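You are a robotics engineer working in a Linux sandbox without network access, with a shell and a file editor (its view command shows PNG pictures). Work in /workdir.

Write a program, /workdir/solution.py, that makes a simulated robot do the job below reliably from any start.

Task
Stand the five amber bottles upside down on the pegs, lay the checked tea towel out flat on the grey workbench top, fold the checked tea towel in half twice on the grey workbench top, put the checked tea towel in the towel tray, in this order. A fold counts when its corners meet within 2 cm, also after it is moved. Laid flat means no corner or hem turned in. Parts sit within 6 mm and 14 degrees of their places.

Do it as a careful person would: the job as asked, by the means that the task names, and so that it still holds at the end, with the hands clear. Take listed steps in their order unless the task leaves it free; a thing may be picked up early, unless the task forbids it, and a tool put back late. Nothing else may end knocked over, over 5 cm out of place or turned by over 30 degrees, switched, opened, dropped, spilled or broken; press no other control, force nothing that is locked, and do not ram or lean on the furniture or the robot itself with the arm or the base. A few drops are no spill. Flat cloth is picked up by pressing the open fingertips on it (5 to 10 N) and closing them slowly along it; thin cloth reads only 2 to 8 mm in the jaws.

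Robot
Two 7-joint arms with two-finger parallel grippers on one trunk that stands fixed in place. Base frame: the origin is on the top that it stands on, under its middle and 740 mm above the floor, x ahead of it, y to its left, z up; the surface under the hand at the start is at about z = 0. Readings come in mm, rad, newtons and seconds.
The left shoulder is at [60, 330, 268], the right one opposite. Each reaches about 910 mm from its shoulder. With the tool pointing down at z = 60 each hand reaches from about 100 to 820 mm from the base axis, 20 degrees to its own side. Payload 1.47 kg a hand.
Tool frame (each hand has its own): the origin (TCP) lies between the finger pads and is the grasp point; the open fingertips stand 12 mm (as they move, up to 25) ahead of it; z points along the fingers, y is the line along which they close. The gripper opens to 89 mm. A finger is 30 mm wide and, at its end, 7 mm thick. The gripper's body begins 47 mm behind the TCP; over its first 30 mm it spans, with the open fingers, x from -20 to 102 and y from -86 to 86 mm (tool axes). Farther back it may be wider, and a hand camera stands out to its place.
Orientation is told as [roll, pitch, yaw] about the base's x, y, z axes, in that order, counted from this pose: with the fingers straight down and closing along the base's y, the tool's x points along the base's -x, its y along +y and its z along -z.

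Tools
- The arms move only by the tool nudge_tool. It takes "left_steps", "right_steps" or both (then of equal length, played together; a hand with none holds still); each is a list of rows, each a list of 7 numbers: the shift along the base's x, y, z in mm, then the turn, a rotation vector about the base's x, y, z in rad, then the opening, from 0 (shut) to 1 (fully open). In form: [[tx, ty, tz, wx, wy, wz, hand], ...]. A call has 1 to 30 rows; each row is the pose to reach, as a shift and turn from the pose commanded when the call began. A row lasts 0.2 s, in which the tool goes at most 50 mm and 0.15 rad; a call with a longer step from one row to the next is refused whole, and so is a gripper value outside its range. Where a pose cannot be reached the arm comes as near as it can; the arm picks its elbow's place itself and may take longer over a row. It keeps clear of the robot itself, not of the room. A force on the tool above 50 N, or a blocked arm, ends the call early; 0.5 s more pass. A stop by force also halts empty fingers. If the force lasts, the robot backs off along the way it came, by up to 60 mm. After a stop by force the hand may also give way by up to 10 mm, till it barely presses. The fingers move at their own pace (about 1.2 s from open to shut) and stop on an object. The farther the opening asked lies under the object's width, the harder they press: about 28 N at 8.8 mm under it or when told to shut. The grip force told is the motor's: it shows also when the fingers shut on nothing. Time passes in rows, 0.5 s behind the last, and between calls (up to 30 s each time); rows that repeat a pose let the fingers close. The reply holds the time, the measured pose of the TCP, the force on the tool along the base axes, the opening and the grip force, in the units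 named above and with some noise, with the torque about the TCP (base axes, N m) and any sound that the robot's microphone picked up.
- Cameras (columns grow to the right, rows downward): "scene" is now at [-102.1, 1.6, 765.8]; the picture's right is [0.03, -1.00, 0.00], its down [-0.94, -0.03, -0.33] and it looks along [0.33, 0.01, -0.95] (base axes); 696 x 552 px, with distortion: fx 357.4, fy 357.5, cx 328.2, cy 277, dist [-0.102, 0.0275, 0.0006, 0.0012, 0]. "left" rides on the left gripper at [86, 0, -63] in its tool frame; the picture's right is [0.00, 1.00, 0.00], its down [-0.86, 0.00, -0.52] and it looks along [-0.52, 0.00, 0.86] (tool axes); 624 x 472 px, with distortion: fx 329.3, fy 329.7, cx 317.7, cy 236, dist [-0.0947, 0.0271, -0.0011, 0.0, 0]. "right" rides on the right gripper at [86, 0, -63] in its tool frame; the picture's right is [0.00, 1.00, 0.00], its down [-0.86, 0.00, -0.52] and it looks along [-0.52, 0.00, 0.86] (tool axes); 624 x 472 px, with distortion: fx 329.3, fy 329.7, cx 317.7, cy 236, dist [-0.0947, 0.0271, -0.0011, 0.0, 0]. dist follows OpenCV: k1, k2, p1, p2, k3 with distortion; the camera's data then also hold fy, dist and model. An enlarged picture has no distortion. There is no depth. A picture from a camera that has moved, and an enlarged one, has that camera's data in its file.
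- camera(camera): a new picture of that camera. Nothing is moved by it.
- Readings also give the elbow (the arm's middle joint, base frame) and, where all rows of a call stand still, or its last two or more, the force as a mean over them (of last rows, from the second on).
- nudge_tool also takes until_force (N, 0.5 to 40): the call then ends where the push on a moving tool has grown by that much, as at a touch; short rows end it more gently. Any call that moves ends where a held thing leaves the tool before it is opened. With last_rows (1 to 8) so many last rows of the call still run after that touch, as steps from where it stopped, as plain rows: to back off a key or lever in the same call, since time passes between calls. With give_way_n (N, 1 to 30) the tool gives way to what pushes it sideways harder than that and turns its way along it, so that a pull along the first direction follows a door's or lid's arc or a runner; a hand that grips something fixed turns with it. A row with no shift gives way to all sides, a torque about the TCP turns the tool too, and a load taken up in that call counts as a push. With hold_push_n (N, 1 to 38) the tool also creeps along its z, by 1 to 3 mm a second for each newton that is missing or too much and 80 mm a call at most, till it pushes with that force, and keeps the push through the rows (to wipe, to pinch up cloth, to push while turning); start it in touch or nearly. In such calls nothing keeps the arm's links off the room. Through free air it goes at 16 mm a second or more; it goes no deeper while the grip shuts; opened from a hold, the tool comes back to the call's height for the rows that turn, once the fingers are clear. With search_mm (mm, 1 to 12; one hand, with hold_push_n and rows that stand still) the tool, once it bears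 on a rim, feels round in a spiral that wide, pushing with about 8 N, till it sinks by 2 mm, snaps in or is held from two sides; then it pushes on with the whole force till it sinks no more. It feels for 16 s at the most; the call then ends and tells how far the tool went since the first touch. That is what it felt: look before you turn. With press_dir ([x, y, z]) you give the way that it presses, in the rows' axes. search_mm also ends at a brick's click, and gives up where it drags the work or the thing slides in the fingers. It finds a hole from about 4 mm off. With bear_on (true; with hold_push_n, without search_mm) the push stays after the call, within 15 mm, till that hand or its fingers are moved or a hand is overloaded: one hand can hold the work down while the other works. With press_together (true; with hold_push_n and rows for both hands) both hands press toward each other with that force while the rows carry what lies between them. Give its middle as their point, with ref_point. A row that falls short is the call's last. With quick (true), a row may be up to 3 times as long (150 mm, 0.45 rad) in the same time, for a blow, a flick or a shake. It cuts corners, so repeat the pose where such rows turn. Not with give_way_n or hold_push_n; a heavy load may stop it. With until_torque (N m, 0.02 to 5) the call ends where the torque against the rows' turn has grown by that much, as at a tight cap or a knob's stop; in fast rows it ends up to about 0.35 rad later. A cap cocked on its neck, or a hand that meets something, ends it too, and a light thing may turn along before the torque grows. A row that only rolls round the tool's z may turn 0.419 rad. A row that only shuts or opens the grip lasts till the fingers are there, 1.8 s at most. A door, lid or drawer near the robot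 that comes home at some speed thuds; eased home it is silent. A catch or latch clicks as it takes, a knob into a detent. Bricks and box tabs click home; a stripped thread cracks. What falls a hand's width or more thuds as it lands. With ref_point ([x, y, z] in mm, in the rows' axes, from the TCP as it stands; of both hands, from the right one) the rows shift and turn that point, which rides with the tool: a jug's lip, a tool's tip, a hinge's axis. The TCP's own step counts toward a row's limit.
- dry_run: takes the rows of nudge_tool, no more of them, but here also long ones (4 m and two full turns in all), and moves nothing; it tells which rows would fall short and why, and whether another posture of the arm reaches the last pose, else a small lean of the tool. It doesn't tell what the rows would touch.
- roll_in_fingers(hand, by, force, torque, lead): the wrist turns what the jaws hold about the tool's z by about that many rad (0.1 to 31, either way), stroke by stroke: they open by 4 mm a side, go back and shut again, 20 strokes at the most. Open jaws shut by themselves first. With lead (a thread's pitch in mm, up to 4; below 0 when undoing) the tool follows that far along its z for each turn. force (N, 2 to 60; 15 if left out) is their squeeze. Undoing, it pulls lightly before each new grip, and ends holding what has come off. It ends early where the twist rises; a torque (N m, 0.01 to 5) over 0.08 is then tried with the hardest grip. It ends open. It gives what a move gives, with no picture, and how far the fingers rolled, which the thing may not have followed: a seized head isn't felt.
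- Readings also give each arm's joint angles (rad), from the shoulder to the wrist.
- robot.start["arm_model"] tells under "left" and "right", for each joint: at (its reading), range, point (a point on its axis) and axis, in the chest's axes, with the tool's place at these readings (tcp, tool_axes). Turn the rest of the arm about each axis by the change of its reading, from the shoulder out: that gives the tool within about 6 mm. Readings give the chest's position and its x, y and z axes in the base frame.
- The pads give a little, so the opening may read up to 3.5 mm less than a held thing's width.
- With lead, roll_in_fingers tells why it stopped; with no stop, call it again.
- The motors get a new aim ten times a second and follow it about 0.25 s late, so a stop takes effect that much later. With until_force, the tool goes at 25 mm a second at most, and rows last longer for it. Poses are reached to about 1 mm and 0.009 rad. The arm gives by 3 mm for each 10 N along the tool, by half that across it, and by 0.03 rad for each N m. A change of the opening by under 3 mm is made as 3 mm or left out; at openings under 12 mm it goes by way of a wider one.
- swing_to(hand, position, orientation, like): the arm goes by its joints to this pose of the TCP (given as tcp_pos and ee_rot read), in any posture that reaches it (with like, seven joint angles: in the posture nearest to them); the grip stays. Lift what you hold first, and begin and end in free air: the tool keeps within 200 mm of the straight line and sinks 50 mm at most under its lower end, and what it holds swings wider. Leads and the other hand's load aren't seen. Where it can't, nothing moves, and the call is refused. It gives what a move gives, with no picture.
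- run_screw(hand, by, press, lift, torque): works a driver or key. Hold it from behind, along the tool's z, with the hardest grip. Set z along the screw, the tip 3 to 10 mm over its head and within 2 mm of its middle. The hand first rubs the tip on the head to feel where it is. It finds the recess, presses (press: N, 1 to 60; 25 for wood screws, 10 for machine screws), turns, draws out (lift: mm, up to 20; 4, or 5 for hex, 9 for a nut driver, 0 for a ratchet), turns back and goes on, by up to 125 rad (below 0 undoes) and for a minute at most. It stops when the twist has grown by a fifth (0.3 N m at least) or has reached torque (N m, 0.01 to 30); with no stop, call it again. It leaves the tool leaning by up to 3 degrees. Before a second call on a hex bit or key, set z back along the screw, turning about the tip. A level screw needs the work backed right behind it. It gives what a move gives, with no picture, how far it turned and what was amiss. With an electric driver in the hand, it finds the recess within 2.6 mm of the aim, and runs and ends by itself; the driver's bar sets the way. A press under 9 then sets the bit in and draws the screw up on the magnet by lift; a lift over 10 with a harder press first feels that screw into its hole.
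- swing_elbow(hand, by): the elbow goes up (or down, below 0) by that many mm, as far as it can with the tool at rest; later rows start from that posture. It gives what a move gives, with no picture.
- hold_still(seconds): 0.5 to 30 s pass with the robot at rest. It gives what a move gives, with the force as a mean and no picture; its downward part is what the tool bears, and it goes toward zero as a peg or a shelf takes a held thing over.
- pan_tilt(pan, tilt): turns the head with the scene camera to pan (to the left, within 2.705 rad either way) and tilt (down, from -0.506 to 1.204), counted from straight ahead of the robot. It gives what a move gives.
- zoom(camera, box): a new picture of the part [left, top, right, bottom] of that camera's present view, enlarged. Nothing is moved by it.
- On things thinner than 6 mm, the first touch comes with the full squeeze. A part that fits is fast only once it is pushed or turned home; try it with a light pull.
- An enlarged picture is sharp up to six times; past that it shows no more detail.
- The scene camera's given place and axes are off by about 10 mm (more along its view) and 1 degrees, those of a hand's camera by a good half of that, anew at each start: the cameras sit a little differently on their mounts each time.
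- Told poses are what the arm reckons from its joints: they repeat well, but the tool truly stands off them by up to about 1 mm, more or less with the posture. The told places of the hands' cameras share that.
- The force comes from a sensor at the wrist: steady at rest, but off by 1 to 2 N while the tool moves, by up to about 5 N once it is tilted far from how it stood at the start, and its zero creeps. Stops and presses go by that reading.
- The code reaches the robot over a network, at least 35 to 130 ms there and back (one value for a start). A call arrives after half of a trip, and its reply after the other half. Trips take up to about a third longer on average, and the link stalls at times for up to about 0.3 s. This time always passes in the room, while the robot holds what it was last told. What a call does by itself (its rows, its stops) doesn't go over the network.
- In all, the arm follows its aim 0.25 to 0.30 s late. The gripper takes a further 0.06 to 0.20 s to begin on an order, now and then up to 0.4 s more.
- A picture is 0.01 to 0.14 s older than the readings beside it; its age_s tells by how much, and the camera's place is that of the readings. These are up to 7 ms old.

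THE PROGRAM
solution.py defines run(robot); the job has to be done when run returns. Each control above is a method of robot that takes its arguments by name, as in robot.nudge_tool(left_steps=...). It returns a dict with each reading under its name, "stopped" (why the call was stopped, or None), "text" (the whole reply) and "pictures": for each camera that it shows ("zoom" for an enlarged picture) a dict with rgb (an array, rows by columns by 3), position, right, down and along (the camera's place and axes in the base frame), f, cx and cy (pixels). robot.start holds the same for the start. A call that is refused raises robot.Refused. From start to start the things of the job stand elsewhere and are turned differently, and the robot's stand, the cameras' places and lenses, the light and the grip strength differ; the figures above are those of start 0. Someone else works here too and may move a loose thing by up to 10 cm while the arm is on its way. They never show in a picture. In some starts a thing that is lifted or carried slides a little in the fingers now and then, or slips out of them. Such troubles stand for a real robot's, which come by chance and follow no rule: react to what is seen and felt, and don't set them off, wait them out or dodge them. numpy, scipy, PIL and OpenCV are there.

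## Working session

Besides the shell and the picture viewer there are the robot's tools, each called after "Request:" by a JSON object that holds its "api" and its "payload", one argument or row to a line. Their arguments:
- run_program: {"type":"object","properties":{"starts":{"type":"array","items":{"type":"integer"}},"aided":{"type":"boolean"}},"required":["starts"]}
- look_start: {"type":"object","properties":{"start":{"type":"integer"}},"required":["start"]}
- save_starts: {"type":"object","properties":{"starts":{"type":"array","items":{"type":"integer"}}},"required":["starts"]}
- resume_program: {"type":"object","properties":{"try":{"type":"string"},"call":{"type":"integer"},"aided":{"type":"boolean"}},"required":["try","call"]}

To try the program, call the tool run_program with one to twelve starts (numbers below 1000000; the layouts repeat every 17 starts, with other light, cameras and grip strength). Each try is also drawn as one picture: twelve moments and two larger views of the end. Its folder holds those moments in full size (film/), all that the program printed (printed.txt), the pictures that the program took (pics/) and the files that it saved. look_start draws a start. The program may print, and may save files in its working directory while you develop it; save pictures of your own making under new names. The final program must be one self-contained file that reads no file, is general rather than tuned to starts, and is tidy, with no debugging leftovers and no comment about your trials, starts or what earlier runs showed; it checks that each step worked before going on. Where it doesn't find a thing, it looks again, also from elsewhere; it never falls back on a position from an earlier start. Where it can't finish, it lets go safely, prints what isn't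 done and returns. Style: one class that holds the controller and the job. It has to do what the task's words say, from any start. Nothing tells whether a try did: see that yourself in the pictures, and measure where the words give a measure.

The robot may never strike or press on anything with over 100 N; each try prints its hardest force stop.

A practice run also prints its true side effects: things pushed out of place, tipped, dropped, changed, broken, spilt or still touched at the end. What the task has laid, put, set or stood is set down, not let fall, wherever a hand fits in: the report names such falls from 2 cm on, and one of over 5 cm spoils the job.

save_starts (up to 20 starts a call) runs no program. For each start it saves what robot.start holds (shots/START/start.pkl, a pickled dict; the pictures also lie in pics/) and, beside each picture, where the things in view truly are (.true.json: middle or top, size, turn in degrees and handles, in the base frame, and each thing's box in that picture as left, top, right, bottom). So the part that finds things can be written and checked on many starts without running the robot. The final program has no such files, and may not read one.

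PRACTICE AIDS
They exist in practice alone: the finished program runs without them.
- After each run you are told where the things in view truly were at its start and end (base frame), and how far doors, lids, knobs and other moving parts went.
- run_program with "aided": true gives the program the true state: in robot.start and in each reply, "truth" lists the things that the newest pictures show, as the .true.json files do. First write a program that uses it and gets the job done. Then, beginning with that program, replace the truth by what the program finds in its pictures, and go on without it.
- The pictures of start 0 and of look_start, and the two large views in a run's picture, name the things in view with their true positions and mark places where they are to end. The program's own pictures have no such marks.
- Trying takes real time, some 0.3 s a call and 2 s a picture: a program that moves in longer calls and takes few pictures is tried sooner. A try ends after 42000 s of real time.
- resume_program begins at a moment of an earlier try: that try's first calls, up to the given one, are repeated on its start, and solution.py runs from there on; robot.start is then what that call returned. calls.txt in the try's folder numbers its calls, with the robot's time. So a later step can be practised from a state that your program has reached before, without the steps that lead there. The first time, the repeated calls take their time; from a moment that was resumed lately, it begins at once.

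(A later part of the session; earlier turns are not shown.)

```bash
cd /workdir; cat src/b_arm.py src/c_ctl.py
```

```text
# ---------------------------------------------------------------- the arm and the room that it needs

def arm_pose(arm, joints):
    """The tool's place and axes, and each joint's place and axis."""
    axes, shift, places, ways = np.eye(3), np.zeros(3), [], []
    for point, axis, step in zip(arm["point"], arm["axis"], turn(arm["axis"] * (joints - arm["at"])[:, None])):
        places.append(axes @ point + shift)
        ways.append(axes @ axis)
        shift, axes = shift + axes @ (point - step @ point), axes @ step
    return axes @ arm["tcp"] + shift, axes @ arm["tool_axes"], np.array(places), np.array(ways)


def arm_follow(arm, joints, place, axes):
    """The nearest joint angles for a tool pose, and how far they miss it."""
    for _ in range(40):
        tcp, tool, places, ways = arm_pose(arm, joints)
        miss = np.r_[(place - tcp) / 300, turn_vector(axes @ tool.T)]
        if norm(miss) < 3e-3:
            break
        slope = np.vstack([np.cross(ways, tcp - places).T / 300, ways.T])
        step = slope.T @ np.linalg.solve(slope @ slope.T + 1e-3 * np.eye(6), miss)
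        joints = joints + step * min(1.0, 0.2 / np.abs(step).max())
    return joints, 300 * norm(miss)


def arm_margin(arm, joints):
    """Roughly how many mm a posture keeps from the joint limits, the arm's own column and the room behind it."""
    tcp, tool, places, _ = arm_pose(arm, joints)
    limits = 300 * np.minimum(joints - arm["range"][:, 0], arm["range"][:, 1] - joints).min() - 15
    hand = np.vstack([tcp - np.outer([0, 100, 180, 250], tool[:, 2]), places[5]])
    column = np.minimum(*[segment_distance(hand, places[1], end).min() for end in (places[1] * [1, 1, 0], places[2])])
    return min(limits, column - 135, places[2:4, 0].min() + 140)


def usual_posture(hand, place, axes):
    azimuth = heading(place[:2] - BASE[hand])
    twist = (yaw_and_lean(axes)[0] - azimuth) % (2 * PI) - PI
    return np.array([-SIDE[hand] * azimuth, -0.3, 0.0, 2.2, 0.0, 1.3, SIDE[hand] * twist])


def segment_distance(points, start, end):
    way = end - start
    share = np.clip((points - start) @ way / max(way @ way, 1e-9), 0, 1)
    return norm(points - start - share[..., None] * way)


def hand_balls(width):
    """Balls (x, y, z, radius) in tool axes that cover the hand; the first twelve are the fingers."""
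    y = width / 2
    fingers = [(x, side * (y + 4.5), z, 4.5) for x in (-11, 11) for side in (1, -1) for z in (20, 0, -20)]
    pairs = [(0, y + 16, -38, 18), (0, y + 22, -62, 20), (0, 18, -62, 20), (0, 22, -105, 38), (0, 18, -140, 40),
             (82, 8, -66, 20), (94, 8, -78, 20)]
    single = [(-45, 0, -115, 20), (50, 0, -105, 25), (0, 0, -190, 50), (0, 0, -250, 55)]
    return np.array(fingers + [(x, side * y, z, r) for x, y, z, r in pairs for side in (1, -1)] + single, float)


def clearance(place, axes, width, rack, bottles):
    """The least gap between the hand and the rack, the bottles (foot, axis) and what lies on the top."""
    balls = hand_balls(width)
    points = place + balls[:, :3] @ axes.T
    tips, frame = rack_frame(rack)
    block = np.abs((points - tips[2]) @ frame + [0, 0, PEG_LENGTH + 15]) - [135, 35, 15]
    gaps = [norm(np.maximum(block, 0))] + [segment_distance(points, t, t - PEG_LENGTH * frame[:, 2]) - PEG_RADIUS for t in tips]
    for foot, axis in bottles:
        gaps.append(segment_distance(points, foot + 8 * axis, foot + 52 * axis) - BOTTLE_RADIUS)
        gaps.append(segment_distance(points, foot + 60 * axis, foot + 88 * axis) - LIP_RADIUS)
    away = norm(points[:, None, :2] - np.array([*tips, *[foot for foot, _ in bottles]])[:, :2]).min(1)
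    gaps = np.min(gaps, 0) - balls[:, 3]
    floor = points[:, 2] - balls[:, 3] - np.interp(away, [130, 190], [16, 70])
    return min(gaps[:12].min() + 6, gaps[12:].min(), floor[12:].min())


def grasp_pose(foot, axis, tilt):
    """The hand over a lying bottle's foot, its fingers tilted toward the neck and its camera on that side."""
    axes = tool_axes(heading(axis) + PI, tilt * axis[:2])
    corner = foot + axis * (6 + 10 * np.tan(tilt)) - 9 * UP
    return corner - axes @ [-14.5, 0, 24.0], axes


def peg_pose(held, tip, along, approach):
    """The hand that stands a held bottle (foot and axis in tool axes) on a peg, pointing toward approach."""
    foot, axis = held
    ahead = np.r_[toward(approach), 0.0]
    across = unit(np.cross(along, ahead))
    closing = unit([0, 1, 0] - axis[1] * axis)
    axes = np.c_[-along, across, np.cross(-along, across)] @ np.c_[axis, closing, np.cross(axis, closing)].T
    return tip + along * (BOTTLE_LENGTH - PEG_LENGTH) - axes @ foot, axes


class Job:
    """The controller and the job."""

    def __init__(self, robot):
        self.robot = robot
        self.now = robot.start
        self.width = {hand: min(OPEN, self.now[hand + "_gripper_width"]) for hand in HANDS}
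        self.camera_error = {camera: np.zeros(6) for camera in (*HANDS, "scene")}
        chest = np.array(self.now["chest position"], float)
        self.arms = {hand: dict(at=np.array(m["at"]), range=np.array(m["range"]), point=m["point"] + chest,
                                axis=unit(m["axis"]), tcp=m["tcp"] + chest,
                                tool_axes=Rotation.from_matrix(np.array(m["tool_axes"]).T).as_matrix())
                     for hand, m in ((hand, robot.start["arm_model"][hand]) for hand in HANDS)}
        self.rack = None
        self.filled = []
        self.bottles = []

    # ------------------------------------------------------------ controller

    def call(self, name, **arguments):
        reply = getattr(self.robot, name)(**arguments)
        if "left_tcp_pos" in reply:
            self.now = reply
        return reply

    def pose(self, hand):
        return (np.array(self.now[hand + "_tcp_pos"], float),
                Rotation.from_euler("xyz", self.now[hand + "_ee_rot"]).as_matrix() @ DOWN)

    def place(self, hand):
        return self.pose(hand)[0]

    def joints(self, hand):
        return np.array(self.now[hand + "_joint angles"], float)

    def gap(self, hand):
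        return self.now[hand + "_gripper_width"]

    def rows(self, options=None, **rows):
        """Plays rows of (shift, turn, opening in mm); tells whether they ran to their end."""
        steps = {hand + "_steps": [[*map(float, row[:6]), float(np.clip(row[6] / OPEN, 0, 1))] for row in table]
                 for hand, table in rows.items()}
        stopped = self.call("nudge_tool", **steps, **(options or {}))["stopped"]
        for hand, table in rows.items():
            self.width[hand] = table[-1][6]
        return not stopped

    def trace(self, step, ways):
        """Cuts ways of (place, axes, opening) into rows; None keeps a value. The wrist never turns through its stop."""
        last, traced = {}, {hand: [] for hand in ways}
        for hand in ways:
            place, axes = self.pose(hand)
            yaw, lean = yaw_and_lean(axes)
            joints = self.joints(hand)
            near = heading(place[:2] - BASE[hand]) + PI + SIDE[hand] * (joints[6] + joints[4] * np.cos(joints[5]))
            last[hand] = np.r_[place, lean, near + wrap(yaw - near), self.width[hand]]
        for poses in zip(*ways.values()):
            goal = {hand: last[hand].copy() for hand in ways}
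            for target, (hand, (place, axes, width)) in zip(goal.values(), zip(ways, poses)):
                if place is not None:
                    target[:3] = place
                if axes is not None:
                    yaw, target[3:5] = yaw_and_lean(axes)
                    near = heading(target[:2] - BASE[hand]) + PI
                    target[5] = near + wrap(yaw - near)
                if width is not None:
                    target[6] = last[hand][6] = width
            change = [goal[hand] - last[hand] for hand in ways]
            count = int(max(max(norm(c[:3]) / step, (norm(c[3:5]) + abs(c[5]) * min(1, norm(c[3:5]))) / 0.14,
                                norm(c[3:6]) / 0.135) for c in change)) + 1
            for hand in ways:
                traced[hand] += [(s[:3], tool_axes(s[5], s[3:5]), s[6]) for s in np.linspace(last[hand], goal[hand], count + 1)[1:]]
            last = goal
        return traced

    def attempt(self, step=45, rest=0, options=None, **ways):
        """Moves the hands along their ways together; tells whether they got there."""
        traced = {hand: poses + poses[-1:] * rest for hand, poses in self.trace(step, ways).items()}
        origin = {hand: self.pose(hand) for hand in ways}
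        for first in range(0, len(next(iter(traced.values()))), 30):
            part = {hand: poses[first:first + 30] for hand, poses in traced.items()}
            rows = {hand: [[*(place - origin[hand][0]), *turn_vector(axes @ origin[hand][1].T), width]
                           for place, axes, width in poses] for hand, poses in part.items()}
            if not self.rows(options, **rows) or any(norm(self.place(h) - part[h][-1][0]) > 15 for h in ways):
                return False
            origin = {hand: part[hand][-1][:2] for hand in ways}
        return True

    def go(self, step=45, rest=0, **ways):
        if not self.attempt(step, rest, **ways):
            raise RuntimeError("a move ended early: %s" % self.now["stopped"])

    def raised(self, hand, by, width=None):
        return self.place(hand) + by * UP, None, width

    def grip(self, hand, width):
        self.rows(**{hand: [[0, 0, 0, 0, 0, 0, width]]})

    def over(self, hand, place, yaw, width=None, tuck=0.0):
        """A pose with the fingers as upright as the arm allows there."""
        place = np.array(place, float)
        out = place[:2] - BASE[hand]
        twist = np.clip((SIDE[hand] * (yaw - heading(out)) + 0.4) % (2 * PI) - 0.4, 0.55, 2 * PI - 0.55)
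        near = np.interp(norm(out) + np.interp(place[2], [80, 180], [40, 0]), [110, 150, 200, 250, 300], [0.85, 0.72, 0.5, 0.25, 0])
        far = max(0.0, norm(out) - np.interp(place[2], [30, 200, 300, 400, 480, 560], [680, 650, 610, 530, 460, 350])) / 260
        return place, tool_axes(heading(out) + SIDE[hand] * twist, far * unit(out) - [near + tuck, 0]), width

    def swing(self, hand, pose):
        """Goes to a pose by the joints, into the posture that the arm usually has there."""
        place, axes = pose[:2]
        self.call("swing_to", hand=hand, position=place.tolist(), like=usual_posture(hand, place, axes).tolist(),
                  orientation=Rotation.from_matrix(axes @ DOWN).as_euler("xyz").tolist())

    def reach_margin(self, hand, place, axes):
        joints, miss = arm_follow(self.arms[hand], usual_posture(hand, place, axes), place, axes)
        return arm_margin(self.arms[hand], joints) - 10 * max(0.0, miss - 1)

    # ------------------------------------------------------------ cameras

    def view(self, camera, picture):
        tcp, mount = (np.zeros(3), np.eye(3)) if camera == "scene" else self.pose(camera)
        return corrected(dict(rgb=picture["rgb"], place=np.array(picture["position"], float), tcp=tcp, mount=mount,
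                              axes=np.array([picture["right"], picture["down"], picture["along"]], float).T,
                              focus=np.array([picture["f"], picture.get("fy", picture["f"])], float),
                              centre=np.array([picture["cx"], picture["cy"]], float),
                              dist=np.array(picture.get("dist", [0] * 5), float)), self.camera_error[camera])

    def look(self, camera):
        return self.view(camera, self.call("camera", camera=camera)["pictures"][camera])

    def look_from(self, hand, place, yaw):
        self.go(rest=1, **{hand: [self.over(hand, place, yaw)]})
        return self.look(hand)

    def finger_errors(self, views):
        """How far the open fingers' outline lies off in these views, as a function of the camera's error."""
        distance = signed_distance(dark_mask(np.maximum.reduce([view["rgb"] for view in views])))
        view = views[-1]
        points = view["tcp"] + finger_outline() @ view["mount"].T

        def errors(error):
            if error.ndim > 1:
                return sample(distance, project(view, points - error[:, None] @ view["mount"].T))
            return np.r_[sample(distance, project(corrected(view, error), points)), error[:3] / 8, error[3:] / 0.004]
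        return errors

    def calibrate(self, hand, views):
        """Finds where the hand's camera really sits from its own fingers; returns the views corrected."""
        errors = self.finger_errors(views)
        shifts = np.mgrid[(slice(-18, 19, 1.5),) * 3].reshape(3, -1).T
        shift = shifts[np.minimum(np.abs(errors(shifts)), 8).sum(1).argmin()]
        error = robust_fit(errors, np.r_[shift, 0, 0, 0], CAMERA_STEPS)
        self.camera_error[hand] += error
        return [corrected(view, error) for view in views]
```

```bash
cd /workdir; cat src/d_bottles.py src/z_dev.py src/x1.py
```

```text
    # ------------------------------------------------------------ finding the rack and the bottles

    def free_pegs(self):
        return [peg for peg in range(5) if peg not in self.filled]

    def standing(self):
        tips, frame = rack_frame(self.rack)
        return [(tips[peg] + (BOTTLE_LENGTH - PEG_LENGTH) * frame[:, 2], -frame[:, 2]) for peg in self.filled]

    def peg_errors(self, view, rack, pegs, outline=True):
        """How far (mm) the pegs' outlines or middle lines lie off the green in a view, as a function of the rack's
        pose and the camera's error; only the points count that the given pose puts in the picture."""
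        distance = signed_distance(peg_mask(view["rgb"]))
        depths = 0.0 if outline else np.repeat([0.5, 2, 3, 3, 3, 3], len(pegs))

        def points(rack):
            tips, frame = rack_frame(rack)
            if outline:
                return np.vstack([peg_outline(view["place"], tips[peg], frame[:, 2]) for peg in pegs])
            return np.vstack([tips[pegs] - s * frame[:, 2] for s in (1, 4, 20, 36, 52, PEG_LENGTH)])
        seen = in_picture(view, project(view, points(rack)), 6)
        scale = (points(rack) - view["place"]) @ view["axes"][:, 2] / view["focus"][0]
        return lambda rack, error=np.zeros(6): (sample(distance, project(corrected(view, error), points(rack))) * scale + depths)[seen]

    def fit_rack(self, views, start):
        rack = start
        for outline, widths in ((False, (8, 3)), (True, (1.5, 0.6))):
            errors = [self.peg_errors(view, rack, self.free_pegs(), outline) for view in views]
            rack = robust_fit(lambda r: np.concatenate([e(r) for e in errors] + [(r - start) / [30, 30, 10, 0.05, 0.1, 0.1]]),
                              rack, RACK_STEPS, widths)
        return rack

    def shift_rack(self, view, peg):
        """The rack's pose as a close view of this peg and the free ones beside it shows it, or None."""
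        rack, pegs = self.rack, [other for other in self.free_pegs() if abs(other - peg) <= 1]
        for outline, widths in ((False, (3,)), (True, (1.0, 0.4))):
            errors = self.peg_errors(view, rack, pegs, outline)
            rack = np.r_[robust_fit(lambda tip: np.r_[errors(np.r_[tip, rack[3:]]), (tip - self.rack[:3]) / 4],
                                    rack[:3], [0.5] * 3, widths), rack[3:]]
        self.log("close", rack - self.rack, self.peg_match(view, rack, [peg]))  # DEV
        return rack if self.peg_match(view, rack, [peg]) > 0.55 and norm(rack - self.rack) < 7 else None

    def peg_match(self, view, rack, pegs):
        """The share of these pegs' outline that the view confirms."""
        errors = self.peg_errors(view, rack, pegs)(rack)
        return np.sum(np.abs(errors) < 1.6) / max(6, len(errors))

    def search_rack(self, views, centre):
        """The rack pose near a place that best explains the free pegs and the bottles on the others."""
        yaws = np.arange(0, PI, 0.06) if self.rack is None else self.rack[3] + np.arange(-0.7, 0.71, 0.05)
        height = 90.0 if self.rack is None else self.rack[2]
        grid = np.stack(np.meshgrid(*[c + np.arange(-96, 97, 6.0) for c in centre[:2]], yaws), -1).reshape(-1, 3)
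        cost = np.zeros(len(grid))
        for view in views:
            distances = [signed_distance(mask(view["rgb"])) for mask in (peg_mask, dark_mask)]
            for peg in range(5):
                xy = grid[:, :2] + (peg - 2) * PEG_PITCH * toward(grid[:, 2]).T
                for below in (8, 45):
                    pixels = project(view, np.c_[xy, np.full(len(grid), height - below)])
                    distance = np.clip(sample(distances[peg in self.filled], pixels), 0, 25)
                    cost += np.where(in_picture(view, pixels), distance, 12)
        x, y, yaw = grid[cost.argmin()]
        return np.array([x, y, height, yaw, 0.0, 0.0])

    def seen_pegs(self, view):
        """Rough places of the peg-like green spots in a view."""
        places = []
        for pixels in blobs(peg_mask(view["rgb"]), 8):
            place = on_plane(view, pixels.mean(0), 65)
            if 25 < len(pixels) * (norm(place - view["place"]) / view["focus"][0]) ** 2 < 700 and 120 < place[0] < 650:
                places.append(place)
        return np.array(places).reshape(-1, 3)

    def survey_rack(self, hand, centre, calibrate=False):
        """Looks at the rack from three sides; tells whether it was found."""
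        azimuth = heading(centre[:2] - BASE[hand])
        place = np.r_[centre[:2] + 15 * toward(azimuth), 255]
        self.swing(hand, self.over(hand, place, azimuth + PI - 1.2))
        views = [self.look_from(hand, place, azimuth + PI + twist) for twist in (-1.2, 0, 1.2)]
        if calibrate:
            views = self.calibrate(hand, views)
        rack = self.fit_rack(views, self.search_rack(views, centre))
        pegs = self.free_pegs()
        match = sorted(self.peg_match(view, rack, pegs) for view in views)
        self.log("rack", rack, match)  # DEV
        if match[1] < 0.55:
            return False
        if calibrate:
            fingers, errors = self.finger_errors(views), [self.peg_errors(view, rack, pegs) for view in views]
            both = robust_fit(lambda x: np.concatenate([fingers(x[:6])] + [1.3 * e(x[6:], x[:6]) for e in errors]),
                              np.r_[np.zeros(6), rack], CAMERA_STEPS + RACK_STEPS, (0.8,))
            self.camera_error[hand] += both[:6]
            views, rack = [corrected(view, both[:6]) for view in views], both[6:]
            self.log("cal", self.camera_error[hand], rack)  # DEV
        self.rack = rack
        return True

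    def find_rack(self, hand, calibrate=False):
        """Looks for the pegs from the head, then from over the arm's half of the bench."""
        spots = self.seen_pegs(self.look("scene"))
        for y in (0, 0, 130, -130):
            if len(spots) < min(3, len(self.free_pegs())):
                spots = self.seen_pegs(self.look_from(hand, [400, BASE[hand][1] + y, 330], PI))
            if len(spots) and self.survey_rack(hand, np.median(spots, 0), calibrate):
                return
            spots = []
        raise RuntimeError("the pegs were not found")

    def fit_bottle(self, view, pixels):
        """The foot and axis of a lying bottle that fills these pixels, or None."""
        points = on_plane(view, pixels, 27)
        spread = points - points.mean(0)
        axis = np.linalg.svd(spread, full_matrices=False)[2][0]
        axis *= np.sign(np.sum((spread @ axis) ** 3))
        if not (75 < np.ptp(spread @ axis) < 135 and np.ptp(spread @ np.cross(UP, axis)) < 62):
            return None
        mask = np.zeros(view["rgb"].shape[:2], bool)
        mask[tuple(pixels.astype(int).T[::-1])] = True
        distance = signed_distance(mask)
        level = BOTTLE_RADIUS + BOARD_HEIGHT * (wood_mask(view["rgb"])[(distance > 3) & (distance < 14)].mean() > 0.25)

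        def errors(x):
            outline = bottle_outline(view["place"], np.r_[x[:2], level], np.r_[toward(x[2]), 0])
            return np.r_[sample(distance, project(view, outline)) - x[3], x[3]]
        x = robust_fit(errors, np.r_[(points.mean(0) - 39 * axis)[:2], heading(axis), 0], [1, 1, 0.01, 0.3])
        self.log("bottle", x, level, np.percentile(np.abs(errors(x)), 70))  # DEV
        if np.percentile(np.abs(errors(x)), 70) > 2.0 or abs(x[3]) > 3:
            return None
        return np.r_[x[:2], level], np.r_[toward(x[2]), 0]

    def seen_bottles(self, view):
        mask = morph(bottle_mask(view["rgb"]), cv2.MORPH_OPEN, 2)
        fits = [self.fit_bottle(view, pixels) for pixels in blobs(mask, 700) if in_picture(view, pixels, 2).all()
                and all(norm(np.cross(foot + 35 * axis - view["place"], rays(view, pixels.mean(0)))) > 28 for foot, axis in self.standing())]
        return [fit for fit in fits if fit]

    def note_bottles(self, seen):
        self.bottles = [old for old in self.bottles
                        if all(norm(old[0] + 46 * old[1] - foot - 46 * axis) > 30 for foot, axis in seen)] + seen

    def find_bottles(self, hand):
        """Looks over the places where the head sees amber, then round the rack, till all lying bottles are known."""
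        scene = self.look("scene")
        amber = np.argwhere(morph(bottle_mask(scene["rgb"]), cv2.MORPH_OPEN, 3))[:, ::-1]
        spots = on_plane(scene, amber, 27) if len(amber) else np.zeros((0, 3))
        near = norm(spots - self.rack[:3]) < 340
        for foot, _ in self.standing():
            near &= norm(np.cross(foot - 30 * UP - scene["place"], unit(spots - scene["place"]))) > 50
        centre = np.median(spots[near], 0)[:2] if near.sum() > 40 else self.rack[:2] + [160, 0]
        self.bottles = []
        for shift in ((0, 0), (60, -90), (60, 90), (-90, 120), (-90, -120), (130, 0)):
            self.note_bottles(self.seen_bottles(self.look_from(hand, [*(centre + shift), 250], PI)))
            if len(self.bottles) >= len(self.free_pegs()):
                return
        if not self.bottles:
            raise RuntimeError("no lying bottle was found")

    # ------------------------------------------------------------ standing the bottles on the pegs

    def plan_bottle(self, hand, bottle, peg, others):
        """The room, grasp tilt and way of approach that leave most room for this bottle and peg."""
        tips, frame = rack_frame(self.rack)
        choices = []
        for tilt in np.radians([14, 18, 22, 26, 31, 36]):
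            place, axes = grasp_pose(*bottle, tilt)
            room = min(clearance(place, axes, 42, self.rack, others) + 5, 16,
                       *[self.reach_margin(hand, place + up * UP, axes) + 12 for up in (0, 75)])
            held = (axes.T @ (bottle[0] - place), axes.T @ bottle[1])
            inward = heading(BASE[hand] - tips[peg, :2])
            for swerve in np.radians(np.arange(-90, 91, 12)):
                pose = peg_pose(held, tips[peg], frame[:, 2], inward + swerve)
                least = min(room, clearance(*pose, 46, self.rack, others))
                choices.append((least - 3 * abs(swerve) - 6 * abs(tilt - 0.5), least, tilt, inward + swerve, pose))
        for _, least, tilt, approach, pose in sorted(choices, key=lambda choice: -choice[0])[:40]:
            if self.reach_margin(hand, *pose) > -10:
                return least, tilt, approach
        return -99.0, 0.4, PI

    def plan_order(self, hand):
        """Pairs of bottle and peg, each taken from the end of its row that leaves most room."""
        tips, frame = rack_frame(self.rack)
        row = sorted(self.bottles, key=lambda bottle: bottle[0][1])
        orders = []
        for bottles in (row, row[::-1]):
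            for pegs in (self.free_pegs(), self.free_pegs()[::-1]):
                stood, rooms = self.standing(), []
                for i, (bottle, peg) in enumerate(zip(bottles, pegs)):
                    rooms.append(self.plan_bottle(hand, bottle, peg, bottles[i + 1:] + stood)[0])
                    stood.append((tips[peg] + (BOTTLE_LENGTH - PEG_LENGTH) * frame[:, 2], -frame[:, 2]))
                orders.append((min(rooms) + 0.3 * np.mean(rooms), list(zip(bottles, pegs))))
                self.log("order", pegs, np.round(rooms))  # DEV
        return max(orders, key=lambda order: order[0])[1]

    def pick_bottle(self, hand, bottle, peg):
        """Returns how the bottle lies in the hand and the way to its peg, or None where it wasn't picked up."""
        def nearest(bottles):
            return min(bottles, key=lambda other: norm(other[0] - bottle[0]))

        def others():
            return [other for other in self.bottles if other is not bottle] + self.standing()

        bottle = nearest(self.bottles)
        place, axes = grasp_pose(*bottle, self.plan_bottle(hand, bottle, peg, others())[1])
        self.swing(hand, self.over(hand, [*place[:2], 240], heading(bottle[1]) + PI))
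        self.go(rest=1, **{hand: [(place + 75 * UP, axes, 50)]})
        seen = self.seen_bottles(self.look(hand))
        if not seen or norm(nearest(seen)[0] - bottle[0]) > 25:
            return None
        self.note_bottles(seen)
        bottle = nearest(seen)
        room, tilt, approach = self.plan_bottle(hand, bottle, peg, others())
        self.log("plan", peg, room, np.degrees([tilt, approach]))  # DEV
        if room < -4:
            return None
        place, axes = grasp_pose(*bottle, tilt)
        beside = min([segment_distance(place, foot, foot + 55 * axis) for foot, axis in others()], default=99)
        width = float(np.clip(beside - 11, 42, 52))
        self.go(**{hand: [(place + 45 * UP, axes, width)]})
        if not self.attempt(5, options=dict(until_force=6), **{hand: [(place, axes, None)]}):
            if norm(self.place(hand) - place) > 4:
                return None
            self.go(**{hand: [self.raised(hand, 1.5)]})
        self.grip(hand, 0)
        if not 30 < self.gap(hand) < 40:
            self.grip(hand, width)
            return None
        place, axes = self.pose(hand)
        foot = axes.T @ (bottle[0] - place) * [1, 0, 1]
        self.bottles = [other for other in self.bottles if other is not bottle]
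        return (foot, unit(axes.T @ bottle[1] * [1, 0, 1])), approach

    def fit_held(self, view, held):
        """How the bottle lies in the hand: as before, unless the view shows that it has slid."""
        distance = signed_distance(bottle_mask(view["rgb"]))

        def lie(x):
            """Moved along and across its axis in the jaws, and turned about their middle."""
            axis = turn([0, x[2], 0]) @ held[1]
            return held[0] + 18 * (held[1] - axis) + x[0] * held[1] + x[1] * np.cross([0, 1, 0], held[1]), axis

        def errors(x):
            foot, axis = lie(x)
            foot, axis = foot + [0, x[3], 0], turn([0, 0, x[4]]) @ axis
            points = bottle_outline(view["place"], view["tcp"] + view["mount"] @ foot, view["mount"] @ axis, True)
            return sample(distance, project(view, points)) - x[5]

        guesses = [(a, b, c, 0, 0, 0) for a in range(-9, 19, 3) for b in (-4, 0, 4) for c in np.arange(-0.4, 0.41, 0.05)]
        guess = min(guesses, key=lambda x: np.minimum(np.abs(errors(x)), 12).mean() + 0.05 * norm(np.array(x[:3]) * [1, 1, 60]))
        x = robust_fit(lambda x: np.r_[errors(x), x / [2, 0.7, 0.02, 1, 0.02, 1]], guess, [1, 1, 0.01, 1, 0.01, 0.3], (3, 1))
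        match = np.mean(np.abs(errors(x)) < 2.5)
        moved = (lie(x)[0] + BOTTLE_LENGTH * lie(x)[1]) - (held[0] + BOTTLE_LENGTH * held[1])
        self.log("held", x, match, moved, held[0], held[1])  # DEV
        if match < 0.6:
            return held
        foot, axis = lie(x) if norm(moved) > 3 else (held[0] + x[0] * held[1], held[1])
        return foot * [1, 0, 1] + [0, x[3], 0], unit(axis * [1, 0, 1] + [0, x[4] * axis[0], 0])

    def over_peg(self, held, peg, approach, height):
        """The pose that holds the bottle's mouth so high over the peg's tip."""
        tips, frame = rack_frame(self.rack)
        place, axes = peg_pose(held, tips[peg], frame[:, 2], approach)
        return place + (PEG_LENGTH + height) * frame[:, 2], axes, None

    def thread_bottle(self, hand, held, peg, approach):
        """Lowers the held bottle over the peg; tells whether it stands on the rack."""
        self.go(rest=1, **{hand: [self.over_peg(held, peg, approach, 75)]})
        grasped, held = held, self.fit_held(self.look(hand), held)
        if not self.attempt(5, 1, dict(until_force=6), **{hand: [self.over_peg(held, peg, approach, 10)]}):
            return False
        view = self.look(hand)
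        rack = self.shift_rack(view, peg)
        if rack is None:
            return False
        self.rack = rack
        held = self.fit_held(view, grasped)
        self.go(**{hand: [self.over_peg(held, peg, approach, 5)]})
        self.look(hand)  # DEV
        for depth, step in ((16, 2.5), (PEG_LENGTH - 7, 5), (PEG_LENGTH - 0.5, 1.5)):
            if not self.attempt(step, options=dict(until_force=4), **{hand: [self.over_peg(held, peg, approach, -depth)]}):
                break
        return norm(self.place(hand) - self.over_peg(held, peg, approach, -PEG_LENGTH)[0]) < 14

    def stands(self, view, peg):
        """Whether the view shows dark glass in the peg's place, up to a bottle's height."""
        tips, frame = rack_frame(self.rack)
        pixels = project(view, tips[peg] + np.outer(np.arange(-30, 26, 5), frame[:, 2]))
        light = sample(np.maximum.reduce(channels(view["rgb"])), pixels)
        return sample(peg_mask(view["rgb"]).astype(float), pixels).mean() < 0.2 and np.median(light) < 125

    def stand_bottle(self, hand, bottle, peg):
        """One bottle from the board onto its peg; tells whether that worked."""
        picked = self.pick_bottle(hand, bottle, peg)
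        self.attempt(30, **{hand: [self.raised(hand, max(0, 110 - self.place(hand)[2])),
                                   self.over(hand, [*self.place(hand)[:2], 250], yaw_and_lean(self.pose(hand)[1])[0])]})
        if not picked:
            return False
        held, approach = picked
        for _ in range(4):
            if self.gap(hand) < 28:
                return False
            if self.thread_bottle(hand, held, peg, approach):
                break
            self.go(20, **{hand: [(self.place(hand) + 90 * rack_frame(self.rack)[1][:, 2], None, None)]})
            self.find_rack(hand)
        else:
            raise RuntimeError("a bottle does not go onto its peg")
        self.grip(hand, 46)
        tips, frame = rack_frame(self.rack)
        self.go(20, **{hand: [(self.place(hand) + 60 * frame[:, 2], None, None)]})
        self.go(**{hand: [self.raised(hand, 60, OPEN)]})
        view = self.look_from(hand, [*(tips[peg, :2] + [45, 0]), 255], PI)
        self.log("stands", self.stands(view, peg))  # DEV
        if not self.stands(view, peg):
            return False
        self.filled.append(peg)
        if self.free_pegs():
            rack = self.fit_rack([view], self.rack)
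            self.log("settled", rack - self.rack)  # DEV
            if self.peg_match(view, self.rack, self.free_pegs()) < 0.6 and not self.survey_rack(hand, rack):
                self.find_rack(hand)
        return True

    def stand_bottles(self):
        spots = self.seen_pegs(self.view("scene", self.robot.start["pictures"]["scene"]))
        hand = "left" if len(spots) and np.median(spots[:, 1]) > 0 else "right"
        self.swing(OTHER[hand], self.over(OTHER[hand], [440, BASE[OTHER[hand]][1], 320], PI))
        self.swing(hand, self.over(hand, [480, BASE[hand][1] + 60 * SIDE[hand], 300], PI))
        for round_number in range(6):
            self.find_rack(hand, calibrate=round_number == 0)
            self.find_bottles(hand)
            if all(self.stand_bottle(hand, bottle, peg) for bottle, peg in self.plan_order(hand)) and not self.free_pegs():
                return
            self.grip(hand, OPEN)
        raise RuntimeError("%d bottles are not on their pegs" % len(self.free_pegs()))


# ======== development harness
import pickle, time, traceback
LOG, TAGS = [], []
np.set_printoptions(suppress=True, precision=3, linewidth=250)
def _log(self, *a):
    LOG.append('   ' + ' '.join(str(np.round(x, 2).tolist() if isinstance(x, (np.ndarray, float, np.floating)) or isinstance(x, list) and x and isinstance(x[0], float) else x) for x in a))
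_call = Job.call
def _dev_call(self, name, **kw):
    t = time.time(); self.n = getattr(self, 'n', 0) + 1
    r = _call(self, name, **kw)
    hs = [h for h in HANDS if h + '_steps' in kw or kw.get('hand') == h]
    who = [f.name for f in traceback.extract_stack()[:-1] if f.name not in ('go', 'attempt', 'rows', 'look', 'look_from', '<listcomp>', 'swing', 'grip', 'zoom', '<lambda>')][-1]
    LOG.append('#%d %s %s t=%.1f r%.0f %s %s' % (self.n, who, name[:5], self.now['time'], time.time() - t, (r.get('stopped') or '')[:150],
               ' '.join('%s%s%s F%s w%s q%s' % (h[0], r[h + '_tcp_pos'], r[h + '_ee_rot'], r[h + '_ft_force'], r[h + '_gripper_width'], np.round(r[h + '_joint angles'], 2).tolist()) for h in hs)))
    for key in r:
        if 'sound' in key or 'hear' in key: LOG.append('   SOUND %s' % r[key])
    if r.get('pictures'):
        self.truth = r.get('truth', [])
        for c, p in r['pictures'].items():
            TAGS.append(dict(tag=getattr(self, 'tag', None) or who, n=self.n, cam=kw.get('camera'), truth=self.truth, err=self.camera_error[kw.get('camera')].copy(), pic={k: v for k, v in p.items() if k != 'rgb'},
                             rep={k: v for k, v in self.now.items() if k not in ('pictures', 'text', 'truth')}))
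        self.tag = None
    return r
Job.log, Job.call = _log, _dev_call
def run(robot):
    job = Job(robot)
    try:
        experiment(job)
    except Exception:
        LOG.append(traceback.format_exc()); print(traceback.format_exc()[-400:])
    finally:
        open('log.txt', 'w').write('\n'.join(LOG) + '\n'); pickle.dump(TAGS, open('tags.pkl', 'wb'))
def experiment(job):
    job.stand_bottles()
    job.look('scene')
```

```bash
cd /workdir; cat dev/base.py dev/cl.py
```

```text
import time, pickle
import numpy as np, cv2
from scipy.spatial.transform import Rotation as Rot
DOWN = np.diag([-1.0, 1.0, -1.0])
BASE = {'left': np.array([60., 330.]), 'right': np.array([60., -330.])}
def ori(yaw=0.0, pitch=0.0, roll=0.0):
    return Rot.from_euler('xyz', [roll, pitch, yaw]).as_matrix() @ DOWN
def azim(h, p):
    d = np.asarray(p[:2]) - BASE[h]; return np.arctan2(d[1], d[0])
def split(R):
    """R = tilt * ori(yaw)"""
    z = R[:, 2]; ax = np.cross([0, 0, -1.], z); n = np.linalg.norm(ax)
    tilt = ax / n * np.arctan2(n, -z[2]) if n > 1e-9 else np.zeros(3)
    M = Rot.from_rotvec(-tilt).as_matrix() @ R @ DOWN
    return tilt, np.arctan2(M[1, 0], M[0, 0])
def join(tilt, yaw): return Rot.from_rotvec(tilt).as_matrix() @ ori(yaw)
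def lean(yaw, direction, angle):
    """fingers lean so that they point toward `direction` (xy) by angle"""
    d = np.array([direction[0], direction[1], 0.]); d /= np.linalg.norm(d)
    return join(np.cross([0, 0, -1.], d) * angle, yaw)
def lead(w): return np.interp(w, [0, 20, 40, 55, 70, 80, 89], [25, 25.3, 24.5, 22.5, 19.3, 16, 12])
class B:
    def __init__(s, robot):
        s.r = robot; s.last = robot.start; s.n = 0; s.truth = robot.start.get('truth', [])
        s.g = {h: (lambda w: 0.0 if w < 14 else min(1.0, w / 88.8))(s.last[h + '_gripper_width']) for h in ('left', 'right')}
        s.log = []; s.yc = 60; s.tags = []
    def pose(s, h):
        return np.array(s.last[h + '_tcp_pos'], float), Rot.from_euler('xyz', s.last[h + '_ee_rot']).as_matrix() @ DOWN
    def note(s, rep):
        if 'left_tcp_pos' in rep: s.last = rep
        if rep.get('pictures') and 'truth' in rep: s.truth = rep['truth']
        return rep
    def rows(s, kw={}, **rows):
        t = time.time()
        rep = s.note(s.r.nudge_tool(**{h + '_steps': [[float(v) for v in r] for r in y] for h, y in rows.items()}, **kw))
        for h, y in rows.items(): s.g[h] = y[-1][6]
        s.n += 1
        s.log.append('#%d %d rows t=%.1f real %.0f %s %s' % (s.n, len(y), rep['time'], time.time() - t, (rep['stopped'] or '')[:160], {h[0]: (rep[h + '_tcp_pos'], rep[h + '_ee_rot'], rep[h + '_ft_force'], rep[h + '_gripper_width'], rep[h + '_elbow'], rep[h + '_joint angles']) for h in rows}))
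        return rep
    def path(s, step=45, turn=0.14, tail=0, kw={}, **ways):
        """ways: hand=[(p,R,g), ...] equal counts"""
        cur = {}; seq = {h: [] for h in ways}
        for h in ways:
            p, R = s.pose(h); t, y = split(R); j7 = s.last[h + '_joint angles'][6]
            ref = np.pi + (j7 if h == 'left' else -j7 - 0.2)
            rel = ref + (y - azim(h, p) - ref + np.pi) % (2 * np.pi) - np.pi
            cur[h] = (p, t, rel + azim(h, p), s.g[h])
        for k in range(len(next(iter(ways.values())))):
            n = 1; nxt = {}
            for h in ways:
                p, R, g = ways[h][k]; p0, t0, y0, g0 = cur[h]
                p = p0 if p is None else np.array(p, float)
                if R is None: t, y = t0, y0
                else:
                    t, y = split(R); y = (y - azim(h, p)) % (2 * np.pi) + azim(h, p)
                nxt[h] = (p, t, y, g0 if g is None else g)
                n = max(n, int(np.ceil(np.linalg.norm(p - p0) / step)), int(np.ceil(np.hypot(np.linalg.norm(t - t0), y - y0) / turn)))
            for h in ways:
                for i in range(1, n + 1):
                    p, t, y = [a + (b - a) * i / n for a, b in zip(cur[h][:3], nxt[h][:3])]
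                    seq[h].append((p, join(t, y), nxt[h][3]))
            cur = nxt
        for h in ways: seq[h] += [seq[h][-1]] * tail
        N = len(seq[h]); org = {h: s.pose(h) for h in ways}
        for k in range(0, N, 30):
            rep = s.rows(kw, **{h: [[*(p - org[h][0]), *Rot.from_matrix(R @ org[h][1].T).as_rotvec(), g] for p, R, g in seq[h][k:k + 30]] for h in ways})
            if rep['stopped']: break
            org = {h: seq[h][min(k + 29, N - 1)][:2] for h in ways}
        return rep
    def move(s, step=45, turn=0.14, tail=0, kw={}, **goals):
        return s.path(step, turn, tail, kw, **{h: [g] for h, g in goals.items()})
    def keep(s, p, tag, c):
        s.tags.append(dict(tag=tag, cam=c, truth=s.truth, pic={k: v for k, v in p.items() if k != 'rgb'}, rep={k: v for k, v in s.last.items() if k not in ('pictures', 'text', 'truth')})); return p
    def cam(s, c, tag=''):
        s.n += 1; return s.keep(s.note(s.r.camera(camera=c))['pictures'][c], tag, c)
    def zoom(s, c, box, tag=''):
        s.n += 1; return s.keep(s.note(s.r.zoom(camera=c, box=box))['pictures']['zoom'], tag, c)
    def wait(s, t): s.n += 1; s.note(s.r.hold_still(seconds=t))
    def thing(s, name, key='centre'):
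        for t in s.truth:
            if name in t['name'] and key in t: return t
    def corners(s):
        return np.array(s.thing('checked')['own_corners'])
    def say(s, *a):
        t = ' '.join(str(x) for x in a); s.log.append(t)
    def tw(s, tag=''):
        t = s.thing('checked')
        s.say('#%d t=%.0f' % (s.n, s.last['time']), tag, None if t is None else (np.array(t['own_corners']).astype(int).tolist(), t.get('lies_open'), t.get('top_z'), {k: v for k, v in t.items() if k not in ('own_corners', 'lies_open', 'top_z', 'corners', 'name', 'centre', 'box')} or ''), 'w', s.last['left_gripper_width'], s.last['right_gripper_width'])
    def pinch(s, f=7, n=4, **hands):
        """hands: h=(xy, yaw, w)"""
        s.path(tail=1, **{h: [([*xy, 110], ori(yaw), w / 88.8), ([*xy, lead(w) + 8], None, None)] for h, (xy, yaw, w) in hands.items()})
        s.rows(kw=dict(hold_push_n=f), **{h: [[0, 0, 0, 0, 0, 0, w / 88.8]] * 4 + [[0, 0, 0, 0, 0, 0, w / 88.8 * (1 - (i + 1) / n)] for i in range(n)] for h, (xy, yaw, w) in hands.items()})
    def shot(s, tag='', wide=False):
        if wide: s.cam('scene', tag)
        else:
            c = s.r.start['pictures']['scene']; uv = []
            for p in ([40, s.yc - 190, 0], [40, s.yc + 250, 0], [560, s.yc - 190, 0], [560, s.yc + 250, 0]):
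                d = np.array(p) - c['position']; uv.append([c['cx'] + c['f'] * d @ c['right'] / (d @ c['along']), c['cy'] + c['f'] * d @ c['down'] / (d @ c['along'])])
            uv = np.array(uv); s.zoom('scene', [int(v) for v in (*uv.min(0), *uv.max(0))], tag)
        s.tw(tag)
    def start_no(s):
        racks = [(277,-320),(242,-357),(308,-229),(264,-240),(242,-185),(228,-278),(248,-208),(299,-253),(240,-384),(281,-339),(226,-207),(240,-349),(369,-359),(227,-244),(292,-387),(237,-182),(256,-252)]
        return int(np.argmin(np.linalg.norm(np.array(racks) - s.thing('rack')['centre'][:2], axis=1)))
def run(robot):
    b = B(robot)
    try: job(b)
    finally: open('log.txt', 'w').write('\n'.join(b.log) + '\n'); pickle.dump(b.tags, open('tags.pkl', 'wb'))
def unit(v): v = np.array(v, float); return v / np.linalg.norm(v)
def ang(v): return np.arctan2(v[1], v[0])
def vec(a): return np.array([np.cos(a), np.sin(a)])
def pick_yaw(h, p, closing, prefer=np.pi):
    """yaw with closing axis along `closing`, nearest to relative yaw `prefer`"""
    c = [ang(closing) + k * np.pi / 2 for k in (1, -1)]
    return min(c, key=lambda y: abs((y - azim(h, p)) % (2 * np.pi) - prefer))
def stretch(b, most, relax=5):
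    d = unit(b.pose('left')[0] - b.pose('right')[0]); s0 = np.linalg.norm(b.pose('left')[0] - b.pose('right')[0])
    n = int(np.ceil((most - s0) / 2 / 6))
    b.rows(kw=dict(until_force=3), left=[[*(d * 6 * (i + 1)), 0, 0, 0, 0] for i in range(n)], right=[[*(-d * 6 * (i + 1)), 0, 0, 0, 0] for i in range(n)])
    s = np.linalg.norm(b.pose('left')[0] - b.pose('right')[0]); b.say('span', round(s), b.last['left_ft_force'], b.last['right_ft_force'])
    return s - relax
def yaw_of(b, h): return split(b.pose(h)[1])[1]
def unit(v): v = np.array(v, float); return v / np.linalg.norm(v)
def ang(v): return np.arctan2(v[1], v[0])
def vec(a): return np.array([np.cos(a), np.sin(a)])
SG = {'left': 1, 'right': -1}; HH = ('left', 'right'); PI = np.pi
YC = [15, -65, 74, 60, 92, 55, 60, 63, -47, 55, 28, -31, 55, 70, -37, 125, 52]
def other(h): return 'left' if h == 'right' else 'right'
def at(h, p, yaw, g=0, extra=0):
    d = np.array(p[:2], float) - BASE[h]; r = np.linalg.norm(d); az = ang(d)
    yaw = az + SG[h] * np.clip((SG[h] * (yaw - az) + .4) % (2 * PI) - .4, .55, 2 * PI - .55)
    near = np.interp(r + np.interp(p[2], [80, 180], [40, 0]), [110, 150, 200, 250, 300], [.85, .72, .5, .25, 0]) + extra
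    far = max(0, r - np.interp(p[2], [30, 200, 300, 400, 480, 560], [680, 650, 610, 530, 460, 350])) / 260
    v = np.array([-near, 0]) + far * d / r; n = np.linalg.norm(v)
    return np.array(p, float), (lean(yaw, v, n) if n > 1e-6 else ori(yaw)), g
def stretch(b, most, relax=5):
    d = unit(b.pose('left')[0] - b.pose('right')[0]); s0 = np.linalg.norm(b.pose('left')[0] - b.pose('right')[0])
    n = max(1, min(30, int(np.ceil((most - s0) / 2 / 6))))
    b.rows(kw=dict(until_force=3), left=[[*(d * 6 * (i + 1)), 0, 0, 0, 0] for i in range(n)], right=[[*(-d * 6 * (i + 1)), 0, 0, 0, 0] for i in range(n)])
    s = np.linalg.norm(b.pose('left')[0] - b.pose('right')[0]); b.say('span', round(s))
    return s - relax
def pinch(b, f=7, high=130, n=3, **hands):
    """h=(xy, yaw, w, shift)"""
    b.path(tail=1, **{h: [at(h, [*xy, high], y, w / 88.8), ([*xy, lead(w) + 4], ori(y), None)] for h, (xy, y, w, sh) in hands.items()})
    b.rows(kw=dict(hold_push_n=f), **{h: [[0, 0, 0, 0, 0, 0, w / 88.8]] * 4 + [[*(np.array(sh) * min(1, (i + 1) / n)), 0, 0, 0, 0, w / 88.8 * max(0, 1 - (i + 1) / n)] for i in range(n + 1)] for h, (xy, R, w, sh) in hands.items()})
def tip_pinch(b, h, c, th, w=54, out=2):
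    p = c[:2] + vec(th) * (w / 2 - out); y = th + SG[h] * PI / 2
    b.move(**{h: at(h, [*p, 220], y, w / 88.8)})
    pinch(b, **{h: (p, y, w, [0, 0])})
def up(b, h, dz, g=None): return (b.pose(h)[0] + [0, 0, dz], None, g)
def yaw_of(b, h): return split(b.pose(h)[1])[1]
def both(b, pts, ym, s, yaw, step=30, tail=0, g=0):
    """pts: (x, z[, extra lean]); yaw of the left hand, mirrored for the right"""
    return b.path(step=step, tail=tail, **{h: [at(h, [q[0], ym + SG[h] * s / 2, q[1]], SG[h] * yaw, g, *q[2:]) for q in pts] for h in HH})
def swing(b, h, p, yaw):
    p, R, g = at(h, p, yaw); az = azim(h, p); rel = (yaw - az) % (2 * PI)
    b.n += 1; r = b.note(b.r.swing_to(hand=h, position=p.tolist(), orientation=Rot.from_matrix(R @ DOWN).as_euler('xyz').tolist(), like=[float(v) for v in (-SG[h] * az, -.3, 0, 2.2, 0, 1.3, SG[h] * (rel - PI))]))
    b.log.append('#%d swing t=%.1f %s %s %s' % (b.n, r['time'], r[h + '_tcp_pos'], r[h + '_joint angles'], r[h + '_elbow']))
def to_short_side(b, yc, w3=54, out3=2):
    c = b.corners(); dy = c[0][1] + 32
    swing(b, 'left', [440, 330, 300], .8); swing(b, 'right', [330, -100 + dy, 280], -.47)
    pinch(b, right=([296, -5 + dy], -.47, 70, [0, 0]))
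    b.path(right=[([296, 20 + dy, 200], None, 0)])
    for k in range(3):
        b.path(right=[at('right', [270, yc + 70, 560], -.9)], tail=5)
        b.path(step=35, right=[at('right', [320, yc + 30, 505], -.9), at('right', [560, yc - 130, 290], -.9)])
        b.shot('tip'); c = b.corners()
        if np.linalg.norm(b.pose('right')[0][:2] - c[2][:2]) < 290 and k < 2: continue
        tip_pinch(b, 'left', c[2], ang(b.pose('right')[0][:2] - c[2][:2]))
        if b.last['left_gripper_width'] > 1: break
        b.path(left=[up(b, 'left', 150, 1), at('left', [440, 400, 300], .8, 1)])
    b.path(step=40, left=[up(b, 'left', 100), at('left', [420, yc + 200, 400], .4)], right=[up(b, 'right', 50), at('right', [420, yc - 200, 400], -.4)])
    s = stretch(b, 560, 12)
    b.shot('diag', True); c = b.corners()
    j = 1 if c[1][0] < c[3][0] else 3
    mid = (b.pose('left')[0][1] + b.pose('right')[0][1]) / 2; m = yc + 10 - (c[j][1] - mid)
    drop = 400 - min(c[1][2], c[3][2])
    keep = 'right' if j == 3 else 'left'; free = other(keep)
    for k in range(3):
        both(b, [(230, drop + 15), (360, drop - 25), (490, 95)], m, s, .4, 35)
        b.shot('laid'); c = b.corners(); L = np.linalg.norm(c[j] - c[0 if j == 3 else 2]); b.say('side', round(L))
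        if L > 262 or k == 2: break
        both(b, [(420, drop + 60)], m, s, .4, 45)
    b.path(**{free: [up(b, free, 0, .6)] * 4 + [up(b, free, 190, .6)]})
    b.shot('freed'); c = b.corners()
    tip_pinch(b, free, c[j], ang(b.pose(keep)[0][:2] - c[j][:2]) + SG[free] * PI / 4, w3, out3)
    b.path(step=35, **{h: [up(b, h, 140), at(h, [540, yc + SG[h] * 108, 440], SG[h] * .45)] for h in HH})
    s = stretch(b, 300, 8)
    b.shot('short', True)
    return s
def park(b, yc):
    b.path(**{h: [at(h, [420, yc + SG[h] * 170, 250], yaw_of(b, h), None), at(h, [470, yc + SG[h] * 270, 320], yaw_of(b, h), None)] for h in HH})
def opening(b, hs, w, dz=70):
    b.rows(**{h: [[0, 0, 0, 0, 0, 0, w / 88.8]] + [[0, 0, z, 0, 0, 0, w / 88.8] for z in (10, 35, dz)] for h in hs})
```

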